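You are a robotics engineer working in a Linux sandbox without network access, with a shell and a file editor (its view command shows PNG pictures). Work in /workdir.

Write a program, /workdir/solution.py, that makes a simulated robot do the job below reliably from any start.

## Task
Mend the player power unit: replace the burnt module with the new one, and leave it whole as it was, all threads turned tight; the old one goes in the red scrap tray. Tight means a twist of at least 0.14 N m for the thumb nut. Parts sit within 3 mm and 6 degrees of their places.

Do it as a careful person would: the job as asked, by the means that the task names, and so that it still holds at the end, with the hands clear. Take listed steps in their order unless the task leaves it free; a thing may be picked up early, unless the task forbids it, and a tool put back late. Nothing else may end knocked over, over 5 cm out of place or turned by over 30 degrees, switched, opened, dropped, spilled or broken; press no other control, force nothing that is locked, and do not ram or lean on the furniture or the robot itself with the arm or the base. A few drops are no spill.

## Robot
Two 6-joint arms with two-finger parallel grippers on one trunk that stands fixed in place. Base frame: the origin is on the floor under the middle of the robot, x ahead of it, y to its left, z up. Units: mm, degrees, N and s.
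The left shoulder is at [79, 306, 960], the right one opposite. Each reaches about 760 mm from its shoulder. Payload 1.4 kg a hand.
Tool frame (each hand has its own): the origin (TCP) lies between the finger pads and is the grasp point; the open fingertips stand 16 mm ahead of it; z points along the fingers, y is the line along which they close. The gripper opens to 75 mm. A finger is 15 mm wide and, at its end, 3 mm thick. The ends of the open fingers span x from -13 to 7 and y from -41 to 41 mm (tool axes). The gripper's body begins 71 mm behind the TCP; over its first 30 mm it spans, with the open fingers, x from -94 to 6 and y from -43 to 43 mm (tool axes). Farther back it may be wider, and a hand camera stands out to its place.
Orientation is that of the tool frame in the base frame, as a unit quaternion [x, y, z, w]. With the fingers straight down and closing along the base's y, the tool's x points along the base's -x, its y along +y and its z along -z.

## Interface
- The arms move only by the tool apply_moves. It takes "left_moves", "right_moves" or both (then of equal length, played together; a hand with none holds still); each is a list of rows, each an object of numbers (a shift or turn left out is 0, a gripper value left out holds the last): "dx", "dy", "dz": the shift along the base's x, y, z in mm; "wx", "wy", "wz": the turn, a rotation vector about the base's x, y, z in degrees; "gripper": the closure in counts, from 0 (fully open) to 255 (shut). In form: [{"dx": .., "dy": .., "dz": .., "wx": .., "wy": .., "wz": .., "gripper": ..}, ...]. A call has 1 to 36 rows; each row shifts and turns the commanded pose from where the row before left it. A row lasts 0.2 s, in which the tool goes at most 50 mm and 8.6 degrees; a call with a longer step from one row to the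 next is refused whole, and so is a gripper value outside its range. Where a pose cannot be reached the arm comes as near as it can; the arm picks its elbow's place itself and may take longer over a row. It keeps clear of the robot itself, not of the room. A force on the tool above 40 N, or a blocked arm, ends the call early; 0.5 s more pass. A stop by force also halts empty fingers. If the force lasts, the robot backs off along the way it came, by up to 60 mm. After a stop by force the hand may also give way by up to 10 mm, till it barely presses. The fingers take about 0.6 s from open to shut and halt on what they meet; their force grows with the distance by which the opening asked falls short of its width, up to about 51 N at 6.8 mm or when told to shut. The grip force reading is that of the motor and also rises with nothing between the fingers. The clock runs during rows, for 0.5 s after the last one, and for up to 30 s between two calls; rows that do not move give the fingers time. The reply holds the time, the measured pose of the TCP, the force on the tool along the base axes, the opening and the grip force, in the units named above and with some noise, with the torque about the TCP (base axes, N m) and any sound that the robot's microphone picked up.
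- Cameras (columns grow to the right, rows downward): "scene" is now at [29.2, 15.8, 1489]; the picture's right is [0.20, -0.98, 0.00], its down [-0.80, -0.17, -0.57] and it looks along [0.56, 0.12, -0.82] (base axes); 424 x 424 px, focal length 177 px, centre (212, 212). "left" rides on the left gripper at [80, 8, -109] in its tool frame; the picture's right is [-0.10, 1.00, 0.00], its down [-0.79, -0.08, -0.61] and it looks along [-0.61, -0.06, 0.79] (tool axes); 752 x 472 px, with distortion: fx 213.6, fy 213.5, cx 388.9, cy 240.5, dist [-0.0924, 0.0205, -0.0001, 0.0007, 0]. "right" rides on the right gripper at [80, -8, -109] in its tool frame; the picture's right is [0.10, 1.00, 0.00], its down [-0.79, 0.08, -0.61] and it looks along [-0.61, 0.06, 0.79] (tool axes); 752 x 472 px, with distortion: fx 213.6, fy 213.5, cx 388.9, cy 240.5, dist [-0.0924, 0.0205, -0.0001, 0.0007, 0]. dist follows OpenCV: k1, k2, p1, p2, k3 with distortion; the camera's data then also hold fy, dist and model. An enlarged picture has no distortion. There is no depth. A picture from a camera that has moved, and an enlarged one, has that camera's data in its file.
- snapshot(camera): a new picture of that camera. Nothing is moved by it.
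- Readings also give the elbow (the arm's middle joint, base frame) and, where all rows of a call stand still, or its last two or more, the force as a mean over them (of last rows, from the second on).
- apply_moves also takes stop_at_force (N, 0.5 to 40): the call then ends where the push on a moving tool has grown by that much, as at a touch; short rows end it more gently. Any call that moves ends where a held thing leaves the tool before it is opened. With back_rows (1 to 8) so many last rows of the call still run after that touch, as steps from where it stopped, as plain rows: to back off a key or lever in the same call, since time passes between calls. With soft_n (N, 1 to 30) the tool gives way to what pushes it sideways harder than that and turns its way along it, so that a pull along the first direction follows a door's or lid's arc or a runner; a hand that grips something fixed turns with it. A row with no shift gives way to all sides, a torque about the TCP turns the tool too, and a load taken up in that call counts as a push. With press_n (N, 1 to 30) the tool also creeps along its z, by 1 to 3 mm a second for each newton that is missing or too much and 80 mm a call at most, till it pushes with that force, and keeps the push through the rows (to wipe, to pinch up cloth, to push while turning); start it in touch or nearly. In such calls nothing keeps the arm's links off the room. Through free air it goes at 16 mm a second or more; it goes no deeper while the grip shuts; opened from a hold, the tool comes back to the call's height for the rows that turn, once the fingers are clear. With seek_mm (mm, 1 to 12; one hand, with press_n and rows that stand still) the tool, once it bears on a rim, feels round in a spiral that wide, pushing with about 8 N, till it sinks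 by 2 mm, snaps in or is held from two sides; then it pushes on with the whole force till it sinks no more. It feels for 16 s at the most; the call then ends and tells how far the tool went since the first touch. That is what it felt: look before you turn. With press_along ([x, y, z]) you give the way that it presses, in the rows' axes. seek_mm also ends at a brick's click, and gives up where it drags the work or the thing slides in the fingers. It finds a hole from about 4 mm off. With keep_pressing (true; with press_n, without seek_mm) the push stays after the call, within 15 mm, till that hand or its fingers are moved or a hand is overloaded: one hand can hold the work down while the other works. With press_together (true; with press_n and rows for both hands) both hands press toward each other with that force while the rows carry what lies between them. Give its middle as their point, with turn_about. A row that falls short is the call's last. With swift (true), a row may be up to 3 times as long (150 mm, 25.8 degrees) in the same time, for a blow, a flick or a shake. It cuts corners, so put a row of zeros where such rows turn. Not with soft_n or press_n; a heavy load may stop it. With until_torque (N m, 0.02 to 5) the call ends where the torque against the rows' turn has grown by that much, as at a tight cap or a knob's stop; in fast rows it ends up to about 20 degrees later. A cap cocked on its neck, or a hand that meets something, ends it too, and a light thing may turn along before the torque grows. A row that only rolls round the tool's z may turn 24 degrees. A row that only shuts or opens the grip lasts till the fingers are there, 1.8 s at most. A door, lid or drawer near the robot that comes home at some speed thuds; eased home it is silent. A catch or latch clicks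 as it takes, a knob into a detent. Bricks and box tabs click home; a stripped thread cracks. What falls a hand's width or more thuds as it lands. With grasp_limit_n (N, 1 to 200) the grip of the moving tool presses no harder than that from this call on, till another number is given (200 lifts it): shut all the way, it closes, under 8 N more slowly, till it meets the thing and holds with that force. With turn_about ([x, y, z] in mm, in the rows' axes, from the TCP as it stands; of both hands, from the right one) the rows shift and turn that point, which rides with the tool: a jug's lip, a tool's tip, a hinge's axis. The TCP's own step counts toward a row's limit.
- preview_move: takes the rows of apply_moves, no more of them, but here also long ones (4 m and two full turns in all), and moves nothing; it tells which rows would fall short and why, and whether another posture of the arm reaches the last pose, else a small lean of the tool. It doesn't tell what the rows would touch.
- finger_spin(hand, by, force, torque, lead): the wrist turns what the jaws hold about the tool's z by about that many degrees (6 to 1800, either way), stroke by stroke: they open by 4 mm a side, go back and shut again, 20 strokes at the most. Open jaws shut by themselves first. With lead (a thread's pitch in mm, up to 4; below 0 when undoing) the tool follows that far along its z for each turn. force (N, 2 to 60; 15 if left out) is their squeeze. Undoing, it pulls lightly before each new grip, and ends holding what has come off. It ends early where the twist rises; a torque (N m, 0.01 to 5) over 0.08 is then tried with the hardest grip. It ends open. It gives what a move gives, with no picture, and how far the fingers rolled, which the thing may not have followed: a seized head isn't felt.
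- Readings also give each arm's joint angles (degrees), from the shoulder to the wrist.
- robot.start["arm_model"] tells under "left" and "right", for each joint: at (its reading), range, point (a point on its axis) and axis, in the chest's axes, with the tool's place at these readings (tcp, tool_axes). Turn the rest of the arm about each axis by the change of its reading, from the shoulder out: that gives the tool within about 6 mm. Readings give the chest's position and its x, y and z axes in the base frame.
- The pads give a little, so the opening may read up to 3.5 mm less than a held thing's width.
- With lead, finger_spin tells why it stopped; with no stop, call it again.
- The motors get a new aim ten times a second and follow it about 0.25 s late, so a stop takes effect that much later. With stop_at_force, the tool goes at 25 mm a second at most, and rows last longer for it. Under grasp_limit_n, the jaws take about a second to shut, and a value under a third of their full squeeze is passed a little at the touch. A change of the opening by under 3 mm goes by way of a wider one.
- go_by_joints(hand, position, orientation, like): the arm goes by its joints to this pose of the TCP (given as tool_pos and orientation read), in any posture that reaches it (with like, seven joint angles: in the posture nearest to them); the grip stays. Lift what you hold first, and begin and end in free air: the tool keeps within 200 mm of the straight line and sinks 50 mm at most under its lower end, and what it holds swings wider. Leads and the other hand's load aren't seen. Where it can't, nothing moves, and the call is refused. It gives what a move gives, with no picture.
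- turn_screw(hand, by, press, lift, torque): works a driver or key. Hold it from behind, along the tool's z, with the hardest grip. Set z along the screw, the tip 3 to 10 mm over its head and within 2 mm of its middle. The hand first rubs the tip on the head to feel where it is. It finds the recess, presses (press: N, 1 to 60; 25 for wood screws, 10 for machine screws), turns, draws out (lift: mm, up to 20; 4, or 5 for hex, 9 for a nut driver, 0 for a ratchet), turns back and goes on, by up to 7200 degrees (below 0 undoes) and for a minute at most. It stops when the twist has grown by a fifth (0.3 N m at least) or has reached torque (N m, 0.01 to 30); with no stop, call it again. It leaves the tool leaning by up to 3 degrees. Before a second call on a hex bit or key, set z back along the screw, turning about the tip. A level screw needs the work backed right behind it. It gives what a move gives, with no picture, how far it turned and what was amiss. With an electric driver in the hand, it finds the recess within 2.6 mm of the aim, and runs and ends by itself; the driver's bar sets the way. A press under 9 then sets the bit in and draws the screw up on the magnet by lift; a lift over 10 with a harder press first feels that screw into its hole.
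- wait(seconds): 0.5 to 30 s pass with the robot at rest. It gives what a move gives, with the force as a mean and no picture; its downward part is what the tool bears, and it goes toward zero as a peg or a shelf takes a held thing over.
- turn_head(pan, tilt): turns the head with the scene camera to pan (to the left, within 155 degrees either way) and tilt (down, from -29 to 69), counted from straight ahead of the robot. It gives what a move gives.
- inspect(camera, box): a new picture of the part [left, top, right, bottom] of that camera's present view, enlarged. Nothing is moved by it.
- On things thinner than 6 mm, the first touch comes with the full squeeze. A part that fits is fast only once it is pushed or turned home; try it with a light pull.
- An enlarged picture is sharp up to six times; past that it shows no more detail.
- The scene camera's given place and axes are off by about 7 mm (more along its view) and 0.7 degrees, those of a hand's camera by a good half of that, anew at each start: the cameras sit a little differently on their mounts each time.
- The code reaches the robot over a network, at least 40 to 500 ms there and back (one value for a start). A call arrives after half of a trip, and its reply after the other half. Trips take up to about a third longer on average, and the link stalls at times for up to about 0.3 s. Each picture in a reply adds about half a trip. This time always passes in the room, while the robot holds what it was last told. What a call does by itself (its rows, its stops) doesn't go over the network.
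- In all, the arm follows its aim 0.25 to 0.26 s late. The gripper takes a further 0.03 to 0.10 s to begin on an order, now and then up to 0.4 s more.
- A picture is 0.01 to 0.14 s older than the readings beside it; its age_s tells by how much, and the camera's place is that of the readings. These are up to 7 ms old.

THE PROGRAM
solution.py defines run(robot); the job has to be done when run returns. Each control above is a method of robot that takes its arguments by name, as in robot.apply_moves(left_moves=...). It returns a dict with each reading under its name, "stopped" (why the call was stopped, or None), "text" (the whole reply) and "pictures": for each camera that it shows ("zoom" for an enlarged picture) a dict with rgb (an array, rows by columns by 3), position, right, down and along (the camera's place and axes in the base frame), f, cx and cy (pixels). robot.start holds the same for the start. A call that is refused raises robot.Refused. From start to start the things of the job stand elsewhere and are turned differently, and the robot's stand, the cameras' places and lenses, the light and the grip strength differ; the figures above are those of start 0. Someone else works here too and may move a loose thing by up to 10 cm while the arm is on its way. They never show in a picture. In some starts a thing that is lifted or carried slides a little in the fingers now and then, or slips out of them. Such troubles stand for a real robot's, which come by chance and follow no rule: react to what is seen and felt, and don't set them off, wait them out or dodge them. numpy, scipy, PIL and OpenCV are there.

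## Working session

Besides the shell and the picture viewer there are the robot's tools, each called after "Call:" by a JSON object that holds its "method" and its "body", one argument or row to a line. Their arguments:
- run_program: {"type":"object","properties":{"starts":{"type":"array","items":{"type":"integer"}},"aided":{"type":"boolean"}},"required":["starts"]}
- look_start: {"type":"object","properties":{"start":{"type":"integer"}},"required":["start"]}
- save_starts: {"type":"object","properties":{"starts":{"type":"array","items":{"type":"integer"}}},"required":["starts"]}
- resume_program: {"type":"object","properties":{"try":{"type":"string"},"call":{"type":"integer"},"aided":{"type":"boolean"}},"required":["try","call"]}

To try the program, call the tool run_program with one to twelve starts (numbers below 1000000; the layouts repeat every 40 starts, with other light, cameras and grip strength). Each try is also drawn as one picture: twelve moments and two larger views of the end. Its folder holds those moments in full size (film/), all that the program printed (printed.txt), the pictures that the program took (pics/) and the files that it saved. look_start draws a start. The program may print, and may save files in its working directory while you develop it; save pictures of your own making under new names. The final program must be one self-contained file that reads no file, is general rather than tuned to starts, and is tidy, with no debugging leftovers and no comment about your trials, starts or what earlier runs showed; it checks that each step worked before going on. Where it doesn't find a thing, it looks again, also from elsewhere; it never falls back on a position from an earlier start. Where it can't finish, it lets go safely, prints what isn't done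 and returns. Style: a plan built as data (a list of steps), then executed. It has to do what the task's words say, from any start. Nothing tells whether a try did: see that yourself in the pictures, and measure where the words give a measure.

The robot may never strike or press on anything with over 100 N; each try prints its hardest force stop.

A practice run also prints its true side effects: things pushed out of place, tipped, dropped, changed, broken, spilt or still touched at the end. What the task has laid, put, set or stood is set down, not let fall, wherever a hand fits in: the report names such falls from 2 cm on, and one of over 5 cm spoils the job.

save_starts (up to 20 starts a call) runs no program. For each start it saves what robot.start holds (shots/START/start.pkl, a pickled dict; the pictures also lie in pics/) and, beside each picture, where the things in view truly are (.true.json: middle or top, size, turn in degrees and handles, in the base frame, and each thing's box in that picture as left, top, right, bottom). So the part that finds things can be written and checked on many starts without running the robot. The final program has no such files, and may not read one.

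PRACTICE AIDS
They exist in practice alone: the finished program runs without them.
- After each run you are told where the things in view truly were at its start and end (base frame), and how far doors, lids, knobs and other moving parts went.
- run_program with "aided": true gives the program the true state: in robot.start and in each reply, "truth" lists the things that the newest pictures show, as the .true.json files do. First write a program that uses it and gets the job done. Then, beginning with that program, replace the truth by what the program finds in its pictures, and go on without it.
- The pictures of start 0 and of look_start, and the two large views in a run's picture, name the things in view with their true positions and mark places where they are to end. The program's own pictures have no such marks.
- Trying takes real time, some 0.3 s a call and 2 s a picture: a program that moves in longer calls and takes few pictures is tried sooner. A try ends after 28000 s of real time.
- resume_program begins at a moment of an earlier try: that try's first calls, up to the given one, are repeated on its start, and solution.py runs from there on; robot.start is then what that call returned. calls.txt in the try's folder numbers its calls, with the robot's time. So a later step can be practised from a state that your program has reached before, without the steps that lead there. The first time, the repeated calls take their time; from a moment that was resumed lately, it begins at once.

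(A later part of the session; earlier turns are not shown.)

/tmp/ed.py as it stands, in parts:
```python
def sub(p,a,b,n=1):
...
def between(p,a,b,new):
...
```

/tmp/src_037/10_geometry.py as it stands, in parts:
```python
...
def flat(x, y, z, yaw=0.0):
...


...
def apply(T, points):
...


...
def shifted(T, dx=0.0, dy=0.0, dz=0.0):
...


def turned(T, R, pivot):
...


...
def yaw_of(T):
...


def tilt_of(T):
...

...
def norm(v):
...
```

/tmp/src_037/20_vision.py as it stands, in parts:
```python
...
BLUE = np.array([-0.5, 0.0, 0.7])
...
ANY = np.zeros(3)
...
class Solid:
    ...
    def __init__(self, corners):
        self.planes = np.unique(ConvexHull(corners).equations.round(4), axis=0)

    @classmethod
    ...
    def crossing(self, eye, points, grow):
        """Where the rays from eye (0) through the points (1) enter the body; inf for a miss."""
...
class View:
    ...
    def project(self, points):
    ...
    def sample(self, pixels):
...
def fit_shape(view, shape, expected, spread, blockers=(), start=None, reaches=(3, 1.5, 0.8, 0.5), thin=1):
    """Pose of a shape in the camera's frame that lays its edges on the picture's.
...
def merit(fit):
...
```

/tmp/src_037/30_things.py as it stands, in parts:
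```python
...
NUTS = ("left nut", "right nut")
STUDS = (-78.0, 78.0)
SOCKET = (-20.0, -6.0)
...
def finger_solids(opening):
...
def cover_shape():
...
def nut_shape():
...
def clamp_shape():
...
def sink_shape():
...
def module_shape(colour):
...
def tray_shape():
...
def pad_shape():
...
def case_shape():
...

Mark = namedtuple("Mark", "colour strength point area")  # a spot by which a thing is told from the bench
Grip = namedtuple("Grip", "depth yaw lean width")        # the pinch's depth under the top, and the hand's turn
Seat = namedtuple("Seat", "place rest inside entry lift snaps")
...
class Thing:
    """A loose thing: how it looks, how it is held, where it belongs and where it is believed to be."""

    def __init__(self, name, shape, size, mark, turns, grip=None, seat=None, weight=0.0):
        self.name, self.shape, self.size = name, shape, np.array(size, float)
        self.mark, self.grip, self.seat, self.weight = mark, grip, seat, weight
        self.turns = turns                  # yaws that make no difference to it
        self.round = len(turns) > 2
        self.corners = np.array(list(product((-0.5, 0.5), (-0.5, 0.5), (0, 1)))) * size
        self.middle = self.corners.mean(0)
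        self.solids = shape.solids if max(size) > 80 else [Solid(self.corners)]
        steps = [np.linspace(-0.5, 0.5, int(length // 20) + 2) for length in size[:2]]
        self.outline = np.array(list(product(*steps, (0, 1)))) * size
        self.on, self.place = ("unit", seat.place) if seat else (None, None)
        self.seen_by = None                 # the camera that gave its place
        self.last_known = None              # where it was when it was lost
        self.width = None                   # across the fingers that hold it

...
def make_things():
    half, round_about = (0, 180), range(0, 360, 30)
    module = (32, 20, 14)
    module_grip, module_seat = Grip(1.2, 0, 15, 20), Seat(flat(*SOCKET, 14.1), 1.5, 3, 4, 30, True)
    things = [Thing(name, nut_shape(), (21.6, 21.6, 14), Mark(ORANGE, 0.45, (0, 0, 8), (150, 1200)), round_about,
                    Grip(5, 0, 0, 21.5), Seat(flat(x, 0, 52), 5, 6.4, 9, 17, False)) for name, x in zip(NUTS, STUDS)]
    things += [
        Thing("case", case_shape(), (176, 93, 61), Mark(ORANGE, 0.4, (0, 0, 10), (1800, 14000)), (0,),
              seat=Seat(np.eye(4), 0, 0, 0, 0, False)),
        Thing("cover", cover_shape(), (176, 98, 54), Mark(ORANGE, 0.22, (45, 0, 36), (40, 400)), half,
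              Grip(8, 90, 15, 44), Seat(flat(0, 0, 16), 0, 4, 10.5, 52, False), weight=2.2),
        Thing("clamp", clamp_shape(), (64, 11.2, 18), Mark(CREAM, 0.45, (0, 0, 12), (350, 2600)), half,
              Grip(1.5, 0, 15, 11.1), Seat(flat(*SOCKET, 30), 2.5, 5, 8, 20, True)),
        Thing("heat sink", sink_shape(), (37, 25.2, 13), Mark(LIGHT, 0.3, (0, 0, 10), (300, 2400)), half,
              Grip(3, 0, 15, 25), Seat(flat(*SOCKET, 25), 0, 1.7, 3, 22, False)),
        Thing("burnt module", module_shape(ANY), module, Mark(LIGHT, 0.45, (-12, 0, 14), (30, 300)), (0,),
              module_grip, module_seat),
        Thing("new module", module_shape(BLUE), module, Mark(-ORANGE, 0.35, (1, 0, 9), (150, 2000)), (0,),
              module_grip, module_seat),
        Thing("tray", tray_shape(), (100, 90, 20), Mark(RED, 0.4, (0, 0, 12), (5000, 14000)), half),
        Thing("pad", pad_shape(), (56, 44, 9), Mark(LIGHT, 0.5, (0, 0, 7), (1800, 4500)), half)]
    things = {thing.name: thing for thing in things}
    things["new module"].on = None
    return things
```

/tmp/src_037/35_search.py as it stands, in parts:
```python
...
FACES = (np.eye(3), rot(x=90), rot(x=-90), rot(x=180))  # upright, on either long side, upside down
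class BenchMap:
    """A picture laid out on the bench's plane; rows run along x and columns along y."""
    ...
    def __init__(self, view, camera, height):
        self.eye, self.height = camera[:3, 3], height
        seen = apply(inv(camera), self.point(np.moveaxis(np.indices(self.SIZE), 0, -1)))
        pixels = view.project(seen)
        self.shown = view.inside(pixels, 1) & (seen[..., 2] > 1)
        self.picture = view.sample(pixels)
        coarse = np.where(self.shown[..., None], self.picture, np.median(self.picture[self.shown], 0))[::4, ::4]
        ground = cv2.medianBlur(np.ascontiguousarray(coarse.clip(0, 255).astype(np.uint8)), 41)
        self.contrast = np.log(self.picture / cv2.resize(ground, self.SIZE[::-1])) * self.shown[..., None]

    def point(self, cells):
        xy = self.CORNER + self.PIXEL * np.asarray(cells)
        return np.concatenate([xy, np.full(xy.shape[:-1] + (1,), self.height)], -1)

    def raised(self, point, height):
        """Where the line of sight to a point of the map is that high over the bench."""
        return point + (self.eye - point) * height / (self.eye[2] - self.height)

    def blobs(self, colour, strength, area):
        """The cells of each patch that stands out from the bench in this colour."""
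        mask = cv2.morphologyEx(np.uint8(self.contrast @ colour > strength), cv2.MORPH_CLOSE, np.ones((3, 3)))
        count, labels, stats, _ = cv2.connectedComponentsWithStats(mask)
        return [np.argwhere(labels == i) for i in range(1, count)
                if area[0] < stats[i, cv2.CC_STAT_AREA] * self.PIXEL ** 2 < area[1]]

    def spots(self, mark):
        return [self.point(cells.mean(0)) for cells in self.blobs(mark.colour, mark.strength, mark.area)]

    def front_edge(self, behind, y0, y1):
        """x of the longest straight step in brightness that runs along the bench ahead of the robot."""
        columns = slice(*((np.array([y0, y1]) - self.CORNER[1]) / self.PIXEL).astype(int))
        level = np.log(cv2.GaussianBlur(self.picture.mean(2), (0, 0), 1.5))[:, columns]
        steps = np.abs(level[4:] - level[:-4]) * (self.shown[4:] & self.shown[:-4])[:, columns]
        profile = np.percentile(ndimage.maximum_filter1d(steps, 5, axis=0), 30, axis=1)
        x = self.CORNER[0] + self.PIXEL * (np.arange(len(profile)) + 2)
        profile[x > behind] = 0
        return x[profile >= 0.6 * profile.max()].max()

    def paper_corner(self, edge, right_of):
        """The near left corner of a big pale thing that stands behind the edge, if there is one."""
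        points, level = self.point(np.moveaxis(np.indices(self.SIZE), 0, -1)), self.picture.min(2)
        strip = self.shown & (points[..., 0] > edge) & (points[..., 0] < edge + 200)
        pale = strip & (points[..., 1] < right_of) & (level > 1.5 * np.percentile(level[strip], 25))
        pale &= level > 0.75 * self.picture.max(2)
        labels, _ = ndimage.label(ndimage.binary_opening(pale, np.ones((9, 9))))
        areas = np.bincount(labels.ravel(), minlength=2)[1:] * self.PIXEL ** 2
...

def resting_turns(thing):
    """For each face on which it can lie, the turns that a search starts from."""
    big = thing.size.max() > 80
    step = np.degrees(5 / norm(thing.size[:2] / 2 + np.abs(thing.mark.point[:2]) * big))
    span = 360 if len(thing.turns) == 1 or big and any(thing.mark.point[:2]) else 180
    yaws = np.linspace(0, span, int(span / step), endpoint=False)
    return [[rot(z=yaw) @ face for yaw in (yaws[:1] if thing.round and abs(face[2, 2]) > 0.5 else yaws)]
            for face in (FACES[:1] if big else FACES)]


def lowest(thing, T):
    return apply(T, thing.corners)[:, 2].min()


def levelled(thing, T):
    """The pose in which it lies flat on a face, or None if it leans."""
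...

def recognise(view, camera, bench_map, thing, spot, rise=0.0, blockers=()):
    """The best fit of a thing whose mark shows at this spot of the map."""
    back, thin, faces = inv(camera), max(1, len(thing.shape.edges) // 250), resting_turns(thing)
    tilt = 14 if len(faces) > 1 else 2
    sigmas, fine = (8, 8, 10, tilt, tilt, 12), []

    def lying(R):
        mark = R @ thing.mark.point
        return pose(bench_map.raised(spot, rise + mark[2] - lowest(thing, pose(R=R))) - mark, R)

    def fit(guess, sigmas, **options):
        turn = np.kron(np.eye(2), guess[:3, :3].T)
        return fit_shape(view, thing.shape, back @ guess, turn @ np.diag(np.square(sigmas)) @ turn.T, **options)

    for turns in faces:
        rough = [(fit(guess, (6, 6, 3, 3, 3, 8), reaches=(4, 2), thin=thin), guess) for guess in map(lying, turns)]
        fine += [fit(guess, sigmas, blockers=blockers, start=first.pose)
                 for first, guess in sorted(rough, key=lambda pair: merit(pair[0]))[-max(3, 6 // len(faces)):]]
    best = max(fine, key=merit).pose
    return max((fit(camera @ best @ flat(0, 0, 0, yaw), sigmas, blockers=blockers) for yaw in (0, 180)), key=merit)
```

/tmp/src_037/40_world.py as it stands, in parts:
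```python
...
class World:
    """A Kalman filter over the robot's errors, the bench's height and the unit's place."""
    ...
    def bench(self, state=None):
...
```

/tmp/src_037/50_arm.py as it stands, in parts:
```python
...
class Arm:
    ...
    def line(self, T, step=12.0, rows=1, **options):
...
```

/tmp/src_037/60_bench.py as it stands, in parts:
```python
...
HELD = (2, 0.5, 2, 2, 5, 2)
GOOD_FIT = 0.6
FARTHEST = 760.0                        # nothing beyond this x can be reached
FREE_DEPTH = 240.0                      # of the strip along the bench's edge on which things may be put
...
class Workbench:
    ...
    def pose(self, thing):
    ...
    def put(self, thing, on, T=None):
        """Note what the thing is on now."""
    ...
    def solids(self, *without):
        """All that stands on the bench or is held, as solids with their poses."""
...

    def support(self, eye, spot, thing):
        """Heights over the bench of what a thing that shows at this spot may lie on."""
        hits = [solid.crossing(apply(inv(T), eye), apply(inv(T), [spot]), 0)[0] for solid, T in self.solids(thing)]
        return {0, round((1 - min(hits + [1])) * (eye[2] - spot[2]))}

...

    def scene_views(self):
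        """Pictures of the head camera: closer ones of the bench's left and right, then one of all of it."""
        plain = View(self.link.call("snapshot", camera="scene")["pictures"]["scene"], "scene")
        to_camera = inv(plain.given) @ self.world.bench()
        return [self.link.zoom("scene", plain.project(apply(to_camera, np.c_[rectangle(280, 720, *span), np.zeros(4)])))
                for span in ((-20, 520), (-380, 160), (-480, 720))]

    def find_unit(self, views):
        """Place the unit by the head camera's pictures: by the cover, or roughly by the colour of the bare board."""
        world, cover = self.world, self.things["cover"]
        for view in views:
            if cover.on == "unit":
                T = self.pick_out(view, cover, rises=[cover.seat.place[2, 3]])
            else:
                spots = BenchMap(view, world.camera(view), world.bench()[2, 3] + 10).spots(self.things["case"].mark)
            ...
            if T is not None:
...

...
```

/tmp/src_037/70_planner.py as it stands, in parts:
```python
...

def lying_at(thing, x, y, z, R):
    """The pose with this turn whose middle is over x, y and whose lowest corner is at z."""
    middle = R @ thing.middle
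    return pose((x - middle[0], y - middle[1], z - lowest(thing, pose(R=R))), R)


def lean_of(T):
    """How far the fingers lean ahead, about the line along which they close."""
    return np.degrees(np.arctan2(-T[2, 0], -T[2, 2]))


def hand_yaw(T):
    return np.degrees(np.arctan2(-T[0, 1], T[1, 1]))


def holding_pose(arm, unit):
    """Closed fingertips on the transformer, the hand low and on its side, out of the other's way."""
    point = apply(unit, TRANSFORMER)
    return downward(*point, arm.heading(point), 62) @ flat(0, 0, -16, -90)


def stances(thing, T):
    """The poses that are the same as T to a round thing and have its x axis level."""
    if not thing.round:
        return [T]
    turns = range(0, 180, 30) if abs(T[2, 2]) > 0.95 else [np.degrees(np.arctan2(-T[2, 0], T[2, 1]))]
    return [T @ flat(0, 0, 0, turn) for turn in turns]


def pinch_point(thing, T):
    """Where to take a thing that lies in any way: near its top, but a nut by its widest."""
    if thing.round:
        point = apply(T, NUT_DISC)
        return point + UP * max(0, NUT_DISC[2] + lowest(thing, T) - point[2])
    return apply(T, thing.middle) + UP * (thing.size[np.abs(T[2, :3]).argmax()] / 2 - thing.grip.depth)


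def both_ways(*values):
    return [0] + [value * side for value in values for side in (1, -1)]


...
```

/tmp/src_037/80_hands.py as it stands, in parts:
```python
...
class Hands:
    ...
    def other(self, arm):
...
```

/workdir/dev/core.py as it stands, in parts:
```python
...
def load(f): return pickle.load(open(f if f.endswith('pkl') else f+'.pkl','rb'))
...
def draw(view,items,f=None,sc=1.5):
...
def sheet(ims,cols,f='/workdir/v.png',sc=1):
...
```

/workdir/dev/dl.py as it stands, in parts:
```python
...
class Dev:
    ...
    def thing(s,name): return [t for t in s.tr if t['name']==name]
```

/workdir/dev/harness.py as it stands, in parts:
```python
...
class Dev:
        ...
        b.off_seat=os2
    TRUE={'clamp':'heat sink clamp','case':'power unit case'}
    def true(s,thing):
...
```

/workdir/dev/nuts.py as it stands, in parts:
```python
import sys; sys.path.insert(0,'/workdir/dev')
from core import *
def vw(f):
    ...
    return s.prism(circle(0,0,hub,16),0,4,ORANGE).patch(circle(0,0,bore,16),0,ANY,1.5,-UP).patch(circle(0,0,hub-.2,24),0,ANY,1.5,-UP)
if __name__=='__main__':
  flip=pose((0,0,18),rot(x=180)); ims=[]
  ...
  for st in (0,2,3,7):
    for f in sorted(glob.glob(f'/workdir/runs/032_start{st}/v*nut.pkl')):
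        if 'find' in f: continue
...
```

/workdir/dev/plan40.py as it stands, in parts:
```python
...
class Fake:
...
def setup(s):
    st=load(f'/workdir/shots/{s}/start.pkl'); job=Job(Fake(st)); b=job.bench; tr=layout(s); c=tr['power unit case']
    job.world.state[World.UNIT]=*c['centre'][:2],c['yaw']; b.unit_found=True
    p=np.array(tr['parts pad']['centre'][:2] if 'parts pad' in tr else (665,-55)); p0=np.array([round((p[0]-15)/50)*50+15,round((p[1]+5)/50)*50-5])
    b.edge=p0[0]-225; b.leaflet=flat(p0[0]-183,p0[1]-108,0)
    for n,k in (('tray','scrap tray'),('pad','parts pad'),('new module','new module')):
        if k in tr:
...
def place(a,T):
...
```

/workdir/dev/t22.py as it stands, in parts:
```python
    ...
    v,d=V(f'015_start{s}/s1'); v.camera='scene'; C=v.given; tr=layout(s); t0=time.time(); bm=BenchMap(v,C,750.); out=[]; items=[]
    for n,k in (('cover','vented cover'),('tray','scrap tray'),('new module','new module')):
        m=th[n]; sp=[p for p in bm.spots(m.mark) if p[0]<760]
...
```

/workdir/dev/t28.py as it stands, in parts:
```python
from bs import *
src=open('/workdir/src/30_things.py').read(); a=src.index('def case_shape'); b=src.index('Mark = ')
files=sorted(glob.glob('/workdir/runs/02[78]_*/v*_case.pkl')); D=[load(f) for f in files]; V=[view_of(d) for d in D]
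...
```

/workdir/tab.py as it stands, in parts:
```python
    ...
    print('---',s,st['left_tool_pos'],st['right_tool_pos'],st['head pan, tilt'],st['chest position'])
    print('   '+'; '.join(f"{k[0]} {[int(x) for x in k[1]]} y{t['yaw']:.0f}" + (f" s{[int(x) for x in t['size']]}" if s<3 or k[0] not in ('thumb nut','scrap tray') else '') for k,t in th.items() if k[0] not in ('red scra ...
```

```bash
cd /workdir; cat > /tmp/e1.py <<'E'
import sys; sys.path.insert(0,'/workdir/dev')
from ed import *
sub('20_vision.py','''        self.planes = np.unique(ConvexHull(corners).equations.round(4), axis=0)
''','''        self.corners = np.array(corners, float)
        self.planes = np.unique(ConvexHull(corners).equations.round(4), axis=0)
''')
sub('30_things.py','''Mark = namedtuple("Mark", "colour strength point area")  # a spot by which a thing is told from the bench
''','''Paint = namedtuple("Paint", "red blue light")            # ranges of log(R / G), of log(B / G) and of the brightness
''')
sub('30_things.py','size, mark, turns','size, paint, turns')
sub('30_things.py','self.mark, self.grip, self.seat, self.weight = mark,','self.paint, self.grip, self.seat, self.weight = paint,')
between('30_things.py','    things = [Thing(name, nut_shape()','    things = {thing.name','''    brass, steel = Paint((0, 0.27), (-1.2, -0.3), (30, 300)), Paint((-0.05, 0.05), (-0.07, 0.08), (115, 300))
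    things = [Thing(name, nut_shape(), (21.6, 21.6, 14), brass, round_about,
                    Grip(5, 0, 0, 21.5), Seat(flat(x, 0, 52), 5, 6.4, 9, 17, False)) for name, x in zip(NUTS, STUDS)]
    things += [
        Thing("case", case_shape(), (176, 93, 61), Paint((0.15, 0.45), (-1.5, -0.5), (90, 300)), (0,),
              seat=Seat(np.eye(4), 0, 0, 0, 0, False)),
        Thing("cover", cover_shape(), (176, 98, 54), steel, half,
              Grip(8, 90, 15, 44), Seat(flat(0, 0, 16), 0, 4, 10.5, 52, False), weight=2.2),
        Thing("clamp", clamp_shape(), (64, 11.2, 18), Paint((-0.03, 0.06), (-0.15, -0.03), (150, 300)), half,
              Grip(0.5, 0, 15, 11.1), Seat(flat(*SOCKET, 30), 2.5, 5, 8, 20, True)),
        Thing("heat sink", sink_shape(), (37, 25.2, 13), steel, half,
              Grip(3, 0, 15, 25), Seat(flat(*SOCKET, 25), 0, 1.7, 3, 22, False)),
        Thing("burnt module", module_shape(ANY), module, Paint((0.11, 0.27), (-0.25, -0.04), (40, 170)), (0,),
              module_grip, module_seat),
        Thing("new module", module_shape(BLUE), module, Paint((-0.7, -0.17), (0.15, 0.6), (40, 300)), (0,),
              module_grip, module_seat),
        Thing("tray", tray_shape(), (100, 90, 20), Paint((0.45, 1.3), (-0.25, 0.05), (40, 300)), half),
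        Thing("pad", pad_shape(), (56, 44, 9), Paint((0.12, 0.35), (-0.03, 0.1), (130, 300)), half)]
''')
between('35_search.py','''        self.picture = view.sample(pixels)''','''    def front_edge''','''        self.picture = view.sample(pixels)

    def point(self, cells):
        xy = self.CORNER + self.PIXEL * np.asarray(cells)
        return np.concatenate([xy, np.full(xy.shape[:-1] + (1,), self.height)], -1)

    def cells(self, points):
        """Where points of the room show on the map."""
        rays = points - self.eye
        return (self.eye[:2] + rays[:, :2] * (self.height - self.eye[2]) / rays[:, 2:] - self.CORNER) / self.PIXEL

    def raised(self, point, height):
        """Where the line of sight to a point of the map is that high over the bench."""
        return point + (self.eye - point) * height / (self.eye[2] - self.height)

    def likeness(self, paint):
        """From 0 to 1, how much each cell looks like this paint."""
        red, green, blue = np.moveaxis(np.log(self.picture), -1, 0)
        measures = (red - green, paint.red, 0.04), (blue - green, paint.blue, 0.04), (green, np.log(paint.light), 0.2)
        misses = sum(((value - np.clip(value, *limits)) / width) ** 2 for value, limits, width in measures)
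        return np.float32(np.exp(-misses) * self.shown)

    def stencil(self, shape, T):
        """Weights that count the cells under the shape for it and those round it against it, and their first cell."""
        polygons = [self.cells(apply(T, solid.corners)) for solid in shape.solids]
        cells = np.concatenate(polygons)
        corner = np.floor(cells.min(0)).astype(int) - 4
        inside = np.zeros(np.ceil(cells.max(0)).astype(int) + 5 - corner, np.float32)
        for polygon in polygons:
            cv2.fillConvexPoly(inside, cv2.convexHull(np.int32(16 * (polygon - corner)[:, ::-1])), 1, shift=4)
        ring = cv2.dilate(inside, np.ones((7, 7))) - cv2.dilate(inside, np.ones((3, 3)))
        return inside / inside.sum() - 0.6 * ring / ring.sum(), corner

    def match(self, likeness, shape, T, reach=0):
        """How well the shape covers a patch of its paint when it is moved by up to reach cells, and that move in mm."""
        weights, corner = self.stencil(shape, T)
        size = np.add(weights.shape, 2 * reach)
        window = cv2.getRectSubPix(likeness, tuple(size[::-1]), tuple((corner - reach + (size - 1) / 2)[::-1]))
        _, best, _, at = cv2.minMaxLoc(cv2.matchTemplate(window, weights, cv2.TM_CCORR))
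        return best, self.PIXEL * (np.array(at[::-1]) - reach)

''')
between('35_search.py','def resting_turns','def lowest','''def resting_turns(thing):
    """For each face on which it can lie, the turns that a search starts from."""
    yaws = np.linspace(0, 180, int(norm(thing.size[:2]) * np.pi / 9), endpoint=False)
    return [[rot(z=yaw) @ face for yaw in (yaws[:1] if thing.round and abs(face[2, 2]) > 0.5 else yaws)]
            for face in (FACES[:1] if thing.size.max() > 80 else FACES)]


''')
between('35_search.py','def recognise',None,'''def lying_at(thing, x, y, z, R):
    """The pose with this turn whose middle is over x, y and whose lowest corner is at z."""
    middle = R @ thing.middle
    return pose((x - middle[0], y - middle[1], z - lowest(thing, pose(R=R))), R)


def patches(bench_map, likeness, thing, rise):
    """Poses at which the thing would cover a patch of its paint, the best first; the map is gone through tile by tile."""
    reach, found = int(max(thing.size.max() / 2, 24) / bench_map.PIXEL), []
    mass = cv2.boxFilter(likeness, -1, (int(thing.size.max() / bench_map.PIXEL),) * 2, normalize=False)
    worth = ndimage.maximum_filter(mass, 2 * reach) * bench_map.PIXEL ** 2 > 0.3 * np.sort(thing.size)[1:].prod()
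    for cell in reach + 2 * reach * np.argwhere(worth[reach::2 * reach, reach::2 * reach]):
        x, y, _ = bench_map.raised(bench_map.point(cell), rise + thing.middle[2])
        for turns in resting_turns(thing):
            poses = [lying_at(thing, x, y, bench_map.height + rise, R) for R in turns]
            found.append(max(((*bench_map.match(likeness, thing.shape, T, reach), T) for T in poses), key=lambda m: m[0]))
    found.sort(key=lambda entry: -entry[0])
    scale = 1 - (rise + thing.middle[2]) / (bench_map.eye[2] - bench_map.height)
    return [shifted(T, *(scale * move)) for match, move, T in found if match > 0.2]


def recognise(view, camera, thing, guesses, blockers):
    """Fits of the thing near the most promising of these poses, on whichever end and at whatever slant."""
    back, thin = inv(camera), max(1, len(thing.shape.edges) // 250)
    tilt = 2 if thing.size.max() > 80 else 14

    def fit(guess, **options):
        turn = np.kron(np.eye(2), guess[:3, :3].T)
        spread = turn @ np.diag(np.square([8, 8, 10, tilt, tilt, 12])) @ turn.T
        return fit_shape(view, thing.shape, back @ guess, spread, blockers, **options)

    def variants(T):
        slants = [(0, 0)] + [slant for side in (1.6, -1.6) for slant in ((side * tilt, 0), (0, side * tilt))]
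        return [turned(T, rot(*slant) @ rot(z=yaw), apply(T, thing.middle)) for slant in slants for yaw in (0, 180)]

    def best(poses, count):
        rough = [(fit(T, reaches=(4, 2), thin=thin), T) for T in poses]
        rough.sort(key=lambda pair: -merit(pair[0]))
        return sorted((fit(T, start=first.pose) for first, T in rough[:count]), key=merit, reverse=True)
    fits = best(guesses, 10)
    return fits + [better for first in fits[:3] for better in best(variants(camera @ first.pose), 3)]
''')
between('70_planner.py','def lying_at','def lean_of','')
between('60_bench.py','    def support','    def scene_views','''    def supported(self, eye, thing, T):
        """The poses along the line of sight at which the thing lies on the bench, or on what stands in that line."""
        ray = apply(T, thing.middle) - eye
        height = self.world.bench()[2, 3]
        ground = eye + ray * (height - eye[2]) / ray[2]
        hits = [solid.crossing(apply(inv(P), eye), apply(inv(P), [ground]), 0)[0] for solid, P in self.solids(thing)]
        rises = {0, round((1 - min(hits + [1])) * (eye[2] - height))}
        return [shifted(T, *(ray * (height + rise - lowest(thing, T)) / ray[2])) for rise in rises]

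    def pick_out(self, view, thing, rise=None):
        """The pose of the thing, wherever it lies in this view, or None; rise is its height over the bench if known."""
        camera = self.world.camera(view)
        bench_map, eye = BenchMap(view, camera, self.world.bench()[2, 3]), camera[:3, 3]
        likeness = bench_map.likeness(thing.paint)
        blockers = [(solid, inv(camera) @ T) for solid, T in self.blockers(thing)]

        def rests(T):
            return self.supported(eye, thing, T) if rise is None else [T]

        def possible(T):
            """On the bench, and not in the line of sight to a thing of its kind."""
            middle = apply(T, thing.middle)
            twins = [apply(self.pose(other), other.middle) for other in self.things.values()
                     if other is not thing and other.on and other.paint is thing.paint and other.size[0] < 80]
            return self.edge - 10 < middle[0] < FARTHEST and all(
                norm(np.cross(twin - eye, middle - eye)) > 12 * norm(middle - eye) for twin in twins)

        def worth(fit):
            T = camera @ fit.pose
            match = bench_map.match(likeness, thing.shape, T)[0]
            afloat = min(abs(rest[2, 3] - T[2, 3]) for rest in rests(T))
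            return merit(fit) + 0.5 * min(match - 0.45, 0.2) - 0.003 * afloat
        guesses = [rest for T in patches(bench_map, likeness, thing, rise or 0) for rest in rests(T) if possible(rest)]
        fits = [fit for fit in recognise(view, camera, thing, guesses[:30], blockers)
                if merit(fit) > GOOD_FIT and possible(camera @ fit.pose) and worth(fit) > GOOD_FIND]
        if not fits:
            return None
        T = camera @ max(fits, key=worth).pose
        lying = levelled(thing, T)
        self.dbg = max(fits, key=worth), worth(max(fits, key=worth))
        return T if lying is None else min(rests(lying), key=lambda rest: abs(rest[2, 3] - T[2, 3]))

''')
sub('60_bench.py','GOOD_FIT = 0.6\n','GOOD_FIT, GOOD_FIND = 0.6, 0.5\n')
sub('60_bench.py','rises=[cover.seat.place[2, 3]]','cover.seat.place[2, 3]')
E
python3 /tmp/e1.py
cat > dev/findset.py <<'E'
"""offline test of pick_out on saved views"""
import sys; sys.path.insert(0,'/workdir/dev')
from nuts import *
import core
from plan40 import Fake, place
KEY={'leftnut':'thumb nut','rightnut':'thumb nut','cover':'vented cover','clamp':'heat sink clamp','heatsink':'heat sink','burntmodule':'burnt module','newmodule':'new module','tray':'scrap tray','pad':'parts pad'}
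_jobs={}
def setup(f):
    v,d=vw(f); run=os.path.dirname(f)
    if run not in _jobs: _jobs.clear(); _jobs[run]=Job(Fake(load(run+'/start.pkl')))
    job=_jobs[run]; b=job.bench; w=job.world; tr=d['truth'] or []
    w.state[World.UNIT]=*d['U'][:2,3],yaw_of(d['U']); w.state[World.BENCH]=d['U'][2,3]; w.camera=lambda view,state=None:d['C']
    first=int(os.path.basename(f)[1:4])<=2 and 'cover' in f
    b.unit_found=not first; b.edge=200 if first else 310
    cov=[t for t in tr if t['name']=='vented cover']; closed=bool(cov) and cov[0]['centre'][2]>788
    for t in b.things.values():
        if t.name=='case' or (closed and t.name=='cover'): t.on,t.place='unit',t.seat.place
        else: t.on=None
    for t in tr:
        th={'scrap tray':'tray','parts pad':'pad','vented cover':'cover'}.get(t['name'])
        if th and not b.things[th].on and not first and int(os.path.basename(f)[1:4])>8:
            b.put(b.things[th],'bench',flat(*t['centre'][:2],d['U'][2,3],t['yaw']))
    def blockers(*wo):
        s=b.solids(*wo)
        if v.camera!='scene': s+=[(x,v.given@inv(w.mounts[v.camera])) for x in finger_solids(50)]
        return s
    b.blockers=blockers
    return job,v,d,first
def test(f,nm=None,show=None):
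    job,v,d,first=setup(f); b=job.bench; nm=nm or f.split('_')[-1][:-4]; th={k.replace(' ',''):t for k,t in b.things.items()}[nm]
    t0=time.time(); b.dbg=None; T=b.pick_out(v,th,16 if first and nm=='cover' else None); dt=time.time()-t0
    C=d['C']; tr=[t for t in d['truth'] or [] if t['name']==KEY[nm]]
    vis=[t for t in tr if v.inside(v.project(apply(inv(C),np.array(t['centre']))),15) and t['centre'][2]>745]
    cov=[t for t in d['truth'] or [] if t['name']=='vented cover']
    if cov and cov[0]['centre'][2]>788 and nm in('clamp','heatsink','burntmodule'): vis=[]
    if T is None: res='miss' if vis else 'none'; err=None
    else:
        m=apply(T,th.middle); e=[(norm(np.cross(np.array(t['centre'])-C[:3,3],m-C[:3,3]))/norm(m-C[:3,3]),t) for t in tr]
        err,t=min(e,key=lambda x:x[0]) if e else (99,None); res='ok' if err<(22 if v.camera=='scene' else 14) else 'FALSE'
        if res=='ok' and abs(tilt_of(T)-t['tilt'])>30: res='tilt'
    msg='%-52s %-11s %s %-5s %.1fs'%(f[14:-4],nm,v.camera[0],res,dt)
    if T is not None: msg+=' sc %.2f n %d worth %.2f %s tilt %.0f'%(b.dbg[0].score,b.dbg[0].count,b.dbg[1],apply(T,th.middle).round(0),tilt_of(T))
    if res in('miss','tilt'): msg+=' true %s'%[(t['centre'],t['tilt']) for t in vis]
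    if show is not None:
        im=draw(v,[] if T is None else [(th.shape,inv(C)@T)],sc=1); cv2.putText(im,f[-34:-4]+' '+nm+' '+res,(4,16),0,.55,(0,255,255),1); show.append(im)
    return res,msg
if __name__=='__main__':
    import collections; n=collections.Counter()
    files=sorted(glob.glob('/workdir/runs/'+sys.argv[1]))
    for f in files:
        res,msg=test(f,sys.argv[2] if len(sys.argv)>2 else None); n[res]+=1
        if res!='none': print(msg,flush=True)
    print(n)
E
sed -i 's/def pick_out(self, view, thing, rise=None)/def pick_out(self, view, thing, rise=None)/' src/60_bench.py
(OMP_NUM_THREADS=1 python3 dev/findset.py '037_start1002/v*find*.pkl' > /tmp/a.txt 2>&1 & OMP_NUM_THREADS=1 python3 dev/findset.py '037_start25/v*find*.pkl' > /tmp/b.txt 2>&1; wait); cut -c1-170 /tmp/a.txt /tmp/b.txt
```

```text
037_start1002/v001_find_cover                        cover       s FALSE 10.7s sc 0.74 n 306 worth 0.67 [437. -36. 798.] tilt 0
037_start1002/v005_find_tray                         tray        s ok    2.8s sc 0.92 n 120 worth 0.94 [ 387. -225.  759.] tilt 0
037_start1002/v007_find_tray                         tray        s ok    3.6s sc 0.90 n 120 worth 0.92 [ 388. -224.  759.] tilt 0
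037_start1002/v008_find_pad                          pad         s tilt  3.6s sc 1.00 n 108 worth 0.98 [ 508. -207.  753.] tilt 180 true [([515.0, -205.0, 754.0], 0)]
037_start1002/v009_find_newmodule                    newmodule   s ok    2.6s sc 1.00 n 108 worth 0.99 [ 476. -156.  756.] tilt 0
037_start1002/v052_find_cover                        cover       l ok    8.1s sc 0.98 n 516 worth 1.05 [489. 447. 774.] tilt 0
037_start1002/v053_find_cover                        cover       l FALSE 10.8s sc 0.96 n 605 worth 1.04 [488. 446. 774.] tilt 0
037_start1002/v061_find_clamp                        clamp       l ok    11.3s sc 0.96 n 108 worth 0.97 [404. 293. 775.] tilt 94
037_start1002/v062_find_clamp                        clamp       s FALSE 9.6s sc 1.00 n 119 worth 0.93 [752. 261. 753.] tilt 164
037_start1002/v063_find_clamp                        clamp       l FALSE 2.3s sc 0.72 n 118 worth 0.74 [759. 266. 753.] tilt 13
037_start1002/v064_find_clamp                        clamp       l FALSE 2.3s sc 0.71 n 119 worth 0.73 [758. 266. 753.] tilt 13
037_start1002/v066_find_clamp                        clamp       r FALSE 9.1s sc 0.74 n 54 worth 0.57 [404. 147. 750.] tilt 65
037_start1002/v067_find_clamp                        clamp       l FALSE 3.8s sc 0.92 n 74 worth 0.80 [472. 163. 755.] tilt 153
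037_start1002/v068_find_clamp                        clamp       l ok    8.4s sc 0.84 n 111 worth 0.84 [405. 294. 775.] tilt 99
037_start1002/v069_find_clamp                        clamp       l ok    9.9s sc 0.95 n 100 worth 0.95 [404. 294. 774.] tilt 98
037_start1002/v070_find_clamp                        clamp       l FALSE 8.9s sc 0.93 n 74 worth 0.92 [516. 536. 757.] tilt 180
037_start1002/v072_find_clamp                        clamp       r FALSE 9.2s sc 0.71 n 102 worth 0.59 [384.  69. 748.] tilt 161
037_start1002/v073_find_clamp                        clamp       l FALSE 8.0s sc 0.80 n 130 worth 0.74 [382. 175. 772.] tilt 28
037_start1002/v074_find_clamp                        clamp       l ok    12.9s sc 0.86 n 106 worth 0.83 [417. 296. 756.] tilt 90
037_start1002/v075_find_clamp                        clamp       l FALSE 3.7s sc 0.70 n 131 worth 0.71 [420. 153. 772.] tilt 23
037_start1002/v076_find_clamp                        clamp       l ok    10.5s sc 0.97 n 106 worth 0.97 [404. 296. 774.] tilt 94
037_start1002/v077_find_clamp                        clamp       l FALSE 10.2s sc 0.92 n 74 worth 0.90 [474. 529. 757.] tilt 0
037_start1002/v079_find_clamp                        clamp       l FALSE 8.5s sc 0.76 n 128 worth 0.75 [412. 155. 774.] tilt 150
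037_start1002/v080_find_clamp                        clamp       s FALSE 9.4s sc 1.00 n 115 worth 0.94 [753. 261. 757.] tilt 0
037_start1002/v081_find_clamp                        clamp       l FALSE 2.3s sc 0.68 n 135 worth 0.71 [759. 265. 750.] tilt 13
037_start1002/v082_find_clamp                        clamp       l FALSE 2.2s sc 0.66 n 119 worth 0.66 [759. 264. 746.] tilt 14
037_start1002/v084_find_clamp                        clamp       r FALSE 7.7s sc 0.72 n 123 worth 0.62 [430. 131. 760.] tilt 51
037_start1002/v085_find_clamp                        clamp       l FALSE 4.6s sc 0.72 n 102 worth 0.65 [472. 164. 756.] tilt 154
037_start1002/v086_find_clamp                        clamp       l ok    8.9s sc 0.88 n 110 worth 0.87 [405. 294. 773.] tilt 101
037_start1002/v087_find_clamp                        clamp       l ok    9.8s sc 0.91 n 100 worth 0.89 [405. 294. 774.] tilt 98
037_start1002/v088_find_clamp                        clamp       l FALSE 8.2s sc 0.93 n 74 worth 0.92 [517. 536. 757.] tilt 180
037_start1002/v090_find_clamp                        clamp       r FALSE 8.6s sc 0.67 n 88 worth 0.53 [385.  70. 757.] tilt 166
037_start1002/v091_find_clamp                        clamp       l FALSE 8.7s sc 0.91 n 64 worth 0.78 [443. 142. 757.] tilt 0
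037_start1002/v092_find_clamp                        clamp       l ok    15.7s sc 0.88 n 105 worth 0.86 [416. 296. 756.] tilt 90
037_start1002/v094_find_clamp                        clamp       l ok    12.7s sc 0.97 n 106 worth 0.97 [404. 295. 774.] tilt 94
037_start1002/v095_find_clamp                        clamp       l FALSE 7.0s sc 0.92 n 73 worth 0.88 [520. 540. 757.] tilt 0
037_start1002/v096_find_clamp                        clamp       l FALSE 12.6s sc 0.96 n 67 worth 0.86 [506. 530. 756.] tilt 154
037_start1002/v103_find_heatsink                     heatsink    l FALSE 15.6s sc 0.93 n 46 worth 0.87 [450. 372. 766.] tilt 104
037_start1002/v104_find_heatsink                     heatsink    l FALSE 6.5s sc 0.93 n 46 worth 0.86 [451. 371. 764.] tilt 103
037_start1002/v112_find_burntmodule                  burntmodule l ok    3.3s sc 0.90 n 102 worth 0.92 [579. 267. 756.] tilt 180
037_start1002/v113_find_burntmodule                  burntmodule s tilt  4.1s sc 0.88 n 108 worth 0.89 [573. 265. 756.] tilt 21 true [([587.0, 266.0, 757.0], 180)]
037_start1002/v117_find_burntmodule                  burntmodule r FALSE 1.4s sc 1.00 n 32 worth 0.51 [426. 169. 759.] tilt 90
037_start1002/v120_find_burntmodule                  burntmodule l ok    3.5s sc 0.86 n 80 worth 0.86 [580. 268. 756.] tilt 180
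037_start1002/v121_find_burntmodule                  burntmodule l ok    1.8s sc 0.75 n 76 worth 0.75 [579. 268. 756.] tilt 180
037_start1002/v125_find_tray                         tray        r FALSE 2.8s sc 0.91 n 120 worth 0.94 [ 373. -227.  759.] tilt 0
037_start1002/v127_find_tray                         tray        s ok    2.8s sc 0.90 n 120 worth 0.93 [ 389. -221.  759.] tilt 0
037_start1002/v128_find_tray                         tray        s ok    2.8s sc 0.86 n 120 worth 0.88 [ 390. -220.  759.] tilt 0
037_start1002/v129_find_tray                         tray        r FALSE 2.8s sc 0.88 n 120 worth 0.92 [ 373. -227.  759.] tilt 0
037_start1002/v130_find_tray                         tray        r FALSE 2.8s sc 0.97 n 77 worth 0.96 [ 375. -230.  759.] tilt 0
037_start1002/v131_find_tray                         tray        r FALSE 3.4s sc 0.96 n 120 worth 0.98 [ 374. -227.  759.] tilt 0
037_start1002/v137_find_tray                         tray        r FALSE 3.9s sc 0.87 n 120 worth 0.90 [ 373. -227.  759.] tilt 0
037_start1002/v138_find_tray                         tray        r FALSE 3.2s sc 0.83 n 120 worth 0.87 [ 372. -227.  759.] tilt 0
037_start1002/v146_find_tray                         tray        r FALSE 2.9s sc 0.95 n 120 worth 0.98 [ 375. -228.  759.] tilt 0
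037_start1002/v148_find_tray                         tray        s ok    2.9s sc 0.81 n 120 worth 0.82 [ 389. -226.  759.] tilt 0
037_start1002/v149_find_tray                         tray        s ok    3.0s sc 0.82 n 120 worth 0.85 [ 390. -227.  759.] tilt 0
037_start1002/v150_find_tray                         tray        r FALSE 2.9s sc 0.90 n 120 worth 0.92 [ 374. -228.  759.] tilt 0
037_start1002/v151_find_tray                         tray        r FALSE 2.8s sc 0.96 n 78 worth 0.95 [ 376. -229.  759.] tilt 0
037_start1002/v152_find_tray                         tray        r FALSE 2.9s sc 0.95 n 120 worth 0.97 [ 374. -226.  759.] tilt 0
037_start1002/v158_find_tray                         tray        r FALSE 2.8s sc 0.85 n 120 worth 0.87 [ 374. -228.  759.] tilt 0
037_start1002/v159_find_tray                         tray        r FALSE 2.8s sc 0.86 n 120 worth 0.89 [ 374. -228.  759.] tilt 0
037_start1002/v164_find_tray                         tray        r FALSE 2.8s sc 0.96 n 120 worth 0.98 [ 374. -228.  759.] tilt 0
037_start1002/v166_find_tray                         tray        s ok    2.8s sc 0.80 n 120 worth 0.80 [ 390. -227.  759.] tilt 0
037_start1002/v167_find_tray                         tray        s ok    2.8s sc 0.84 n 120 worth 0.87 [ 390. -227.  759.] tilt 0
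037_start1002/v168_find_tray                         tray        r FALSE 2.9s sc 0.88 n 120 worth 0.90 [ 374. -227.  759.] tilt 0
037_start1002/v169_find_tray                         tray        r FALSE 2.8s sc 0.98 n 81 worth 0.97 [ 375. -230.  759.] tilt 0
037_start1002/v170_find_tray                         tray        r FALSE 2.9s sc 0.96 n 120 worth 0.98 [ 374. -227.  759.] tilt 0
037_start1002/v176_find_tray                         tray        r FALSE 2.9s sc 0.88 n 120 worth 0.91 [ 373. -228.  759.] tilt 0
037_start1002/v177_find_tray                         tray        r FALSE 2.9s sc 0.83 n 120 worth 0.87 [ 373. -228.  759.] tilt 0
Counter({'FALSE': 44, 'none': 29, 'ok': 22, 'tilt': 2})
037_start25/v001_find_cover                          cover       s ok    13.4s sc 0.95 n 557 worth 1.02 [409.  43. 795.] tilt 0
037_start25/v005_find_tray                           tray        s ok    2.8s sc 0.90 n 120 worth 0.93 [ 408. -195.  761.] tilt 0
037_start25/v006_find_pad                            pad         s tilt  3.5s sc 1.00 n 108 worth 0.99 [ 506. -206.  755.] tilt 180 true [([514.0, -204.0, 754.0], 0)]
037_start25/v007_find_newmodule                      newmodule   s ok    2.5s sc 0.79 n 102 worth 0.82 [ 533. -245.  761.] tilt 90
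037_start25/v068_find_tray                           tray        l ok    3.3s sc 0.93 n 120 worth 0.95 [ 414. -206.  756.] tilt 0
037_start25/v069_find_tray                           tray        l ok    3.3s sc 0.93 n 120 worth 0.95 [ 414. -207.  756.] tilt 0
037_start25/v076_find_tray                           tray        r ok    2.2s sc 0.83 n 120 worth 0.86 [ 403. -194.  755.] tilt 0
037_start25/v077_find_tray                           tray        r ok    2.2s sc 0.82 n 120 worth 0.86 [ 403. -194.  755.] tilt 0
037_start25/v084_find_tray                           tray        l ok    3.3s sc 0.92 n 120 worth 0.94 [ 412. -204.  755.] tilt 0
037_start25/v085_find_tray                           tray        l ok    3.2s sc 0.92 n 120 worth 0.94 [ 412. -204.  755.] tilt 0
037_start25/v090_find_burntmodule                    burntmodule l ok    4.9s sc 0.93 n 109 worth 0.89 [ 428. -200.  756.] tilt 0
037_start25/v091_find_burntmodule                    burntmodule l tilt  4.0s sc 0.76 n 101 worth 0.73 [ 431. -203.  756.] tilt 180 true [([429.0, -191.0, 761.0], 0)]
037_start25/v094_find_newmodule                      newmodule   r miss  1.2s true [([542.0, -243.0, 760.0], 90)]
037_start25/v095_find_newmodule                      newmodule   s FALSE 2.1s sc 0.67 n 102 worth 0.70 [736. 409. 755.] tilt 127
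037_start25/v096_find_newmodule                      newmodule   s ok    2.4s sc 0.81 n 95 worth 0.82 [ 534. -240.  761.] tilt 101
037_start25/v097_find_newmodule                      newmodule   r miss  1.1s true [([542.0, -243.0, 760.0], 90)]
037_start25/v098_find_newmodule                      newmodule   r tilt  1.2s sc 0.85 n 62 worth 0.78 [ 541. -245.  744.] tilt 142 true [([542.0, -243.0, 760.0], 90)]
037_start25/v113_find_newmodule                      newmodule   s FALSE 2.2s sc 0.74 n 111 worth 0.77 [727. 410. 757.] tilt 26
037_start25/v114_find_newmodule                      newmodule   s FALSE 2.3s sc 0.87 n 78 worth 0.86 [ 695. -318.  751.] tilt 163
037_start25/v115_find_newmodule                      newmodule   r miss  1.5s true [([542.0, -243.0, 760.0], 90)]
037_start25/v116_find_newmodule                      newmodule   r tilt  1.1s sc 0.72 n 57 worth 0.70 [ 535. -244.  762.] tilt 144 true [([542.0, -243.0, 760.0], 90)]
037_start25/v117_find_newmodule                      newmodule   r miss  1.1s true [([542.0, -243.0, 760.0], 90)]
037_start25/v138_find_newmodule                      newmodule   s FALSE 2.1s sc 0.73 n 111 worth 0.76 [727. 410. 757.] tilt 26
037_start25/v139_find_newmodule                      newmodule   s ok    2.3s sc 0.82 n 95 worth 0.84 [ 538. -242.  755.] tilt 90
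037_start25/v140_find_newmodule                      newmodule   r miss  1.1s true [([542.0, -243.0, 760.0], 90)]
037_start25/v141_find_newmodule                      newmodule   r tilt  1.2s sc 1.00 n 64 worth 0.96 [ 530. -243.  766.] tilt 133 true [([542.0, -243.0, 760.0], 90)]
037_start25/v142_find_newmodule                      newmodule   r miss  1.1s true [([542.0, -243.0, 760.0], 90)]
Counter({'none': 31, 'ok': 12, 'miss': 6, 'tilt': 5, 'FALSE': 4})
```

```bash
cd /workdir; cat > dev/fshow.py <<'E'
from findset import *
ims=[]
for a in sys.argv[1:]:
    f=glob.glob('/workdir/runs/'+a+'_find*.pkl')[0]; print(test(f,show=ims)[1])
sheet(ims,3,sc=.72)
E
cd dev; sed -i "s/err<(22 if v.camera=='scene' else 14)/err<(22 if v.camera=='scene' or nm in('tray','cover') else 16)/" findset.py; python3 fshow.py 037_start1002/v{001,062,067,070,073,091,103} 037_start25/v{114,141,117,091,095}
```

```text
037_start1002/v001_find_cover                        cover       s FALSE 14.0s sc 0.74 n 306 worth 0.67 [437. -36. 798.] tilt 0
037_start1002/v062_find_clamp                        clamp       s FALSE 11.2s sc 1.00 n 119 worth 0.93 [752. 261. 753.] tilt 164
037_start1002/v067_find_clamp                        clamp       l FALSE 3.6s sc 0.92 n 74 worth 0.80 [472. 163. 755.] tilt 153
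037_start1002/v070_find_clamp                        clamp       l FALSE 9.5s sc 0.93 n 74 worth 0.92 [516. 536. 757.] tilt 180
037_start1002/v073_find_clamp                        clamp       l FALSE 8.4s sc 0.80 n 130 worth 0.74 [382. 175. 772.] tilt 28
037_start1002/v091_find_clamp                        clamp       l FALSE 7.8s sc 0.91 n 64 worth 0.78 [443. 142. 757.] tilt 0
037_start1002/v103_find_heatsink                     heatsink    l FALSE 16.2s sc 0.93 n 46 worth 0.87 [450. 372. 766.] tilt 104
037_start25/v114_find_newmodule                      newmodule   s FALSE 2.4s sc 0.87 n 78 worth 0.86 [ 695. -318.  751.] tilt 163
037_start25/v141_find_newmodule                      newmodule   r tilt  1.1s sc 1.00 n 64 worth 0.96 [ 530. -243.  766.] tilt 133 true [([542.0, -243.0, 760.0], 90)]
037_start25/v117_find_newmodule                      newmodule   r miss  1.1s true [([542.0, -243.0, 760.0], 90)]
037_start25/v091_find_burntmodule                    burntmodule l tilt  4.0s sc 0.76 n 101 worth 0.73 [ 431. -203.  756.] tilt 180 true [([429.0, -191.0, 761.0], 0)]
037_start25/v095_find_newmodule                      newmodule   s FALSE 2.1s sc 0.67 n 102 worth 0.70 [736. 409. 755.] tilt 127
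```

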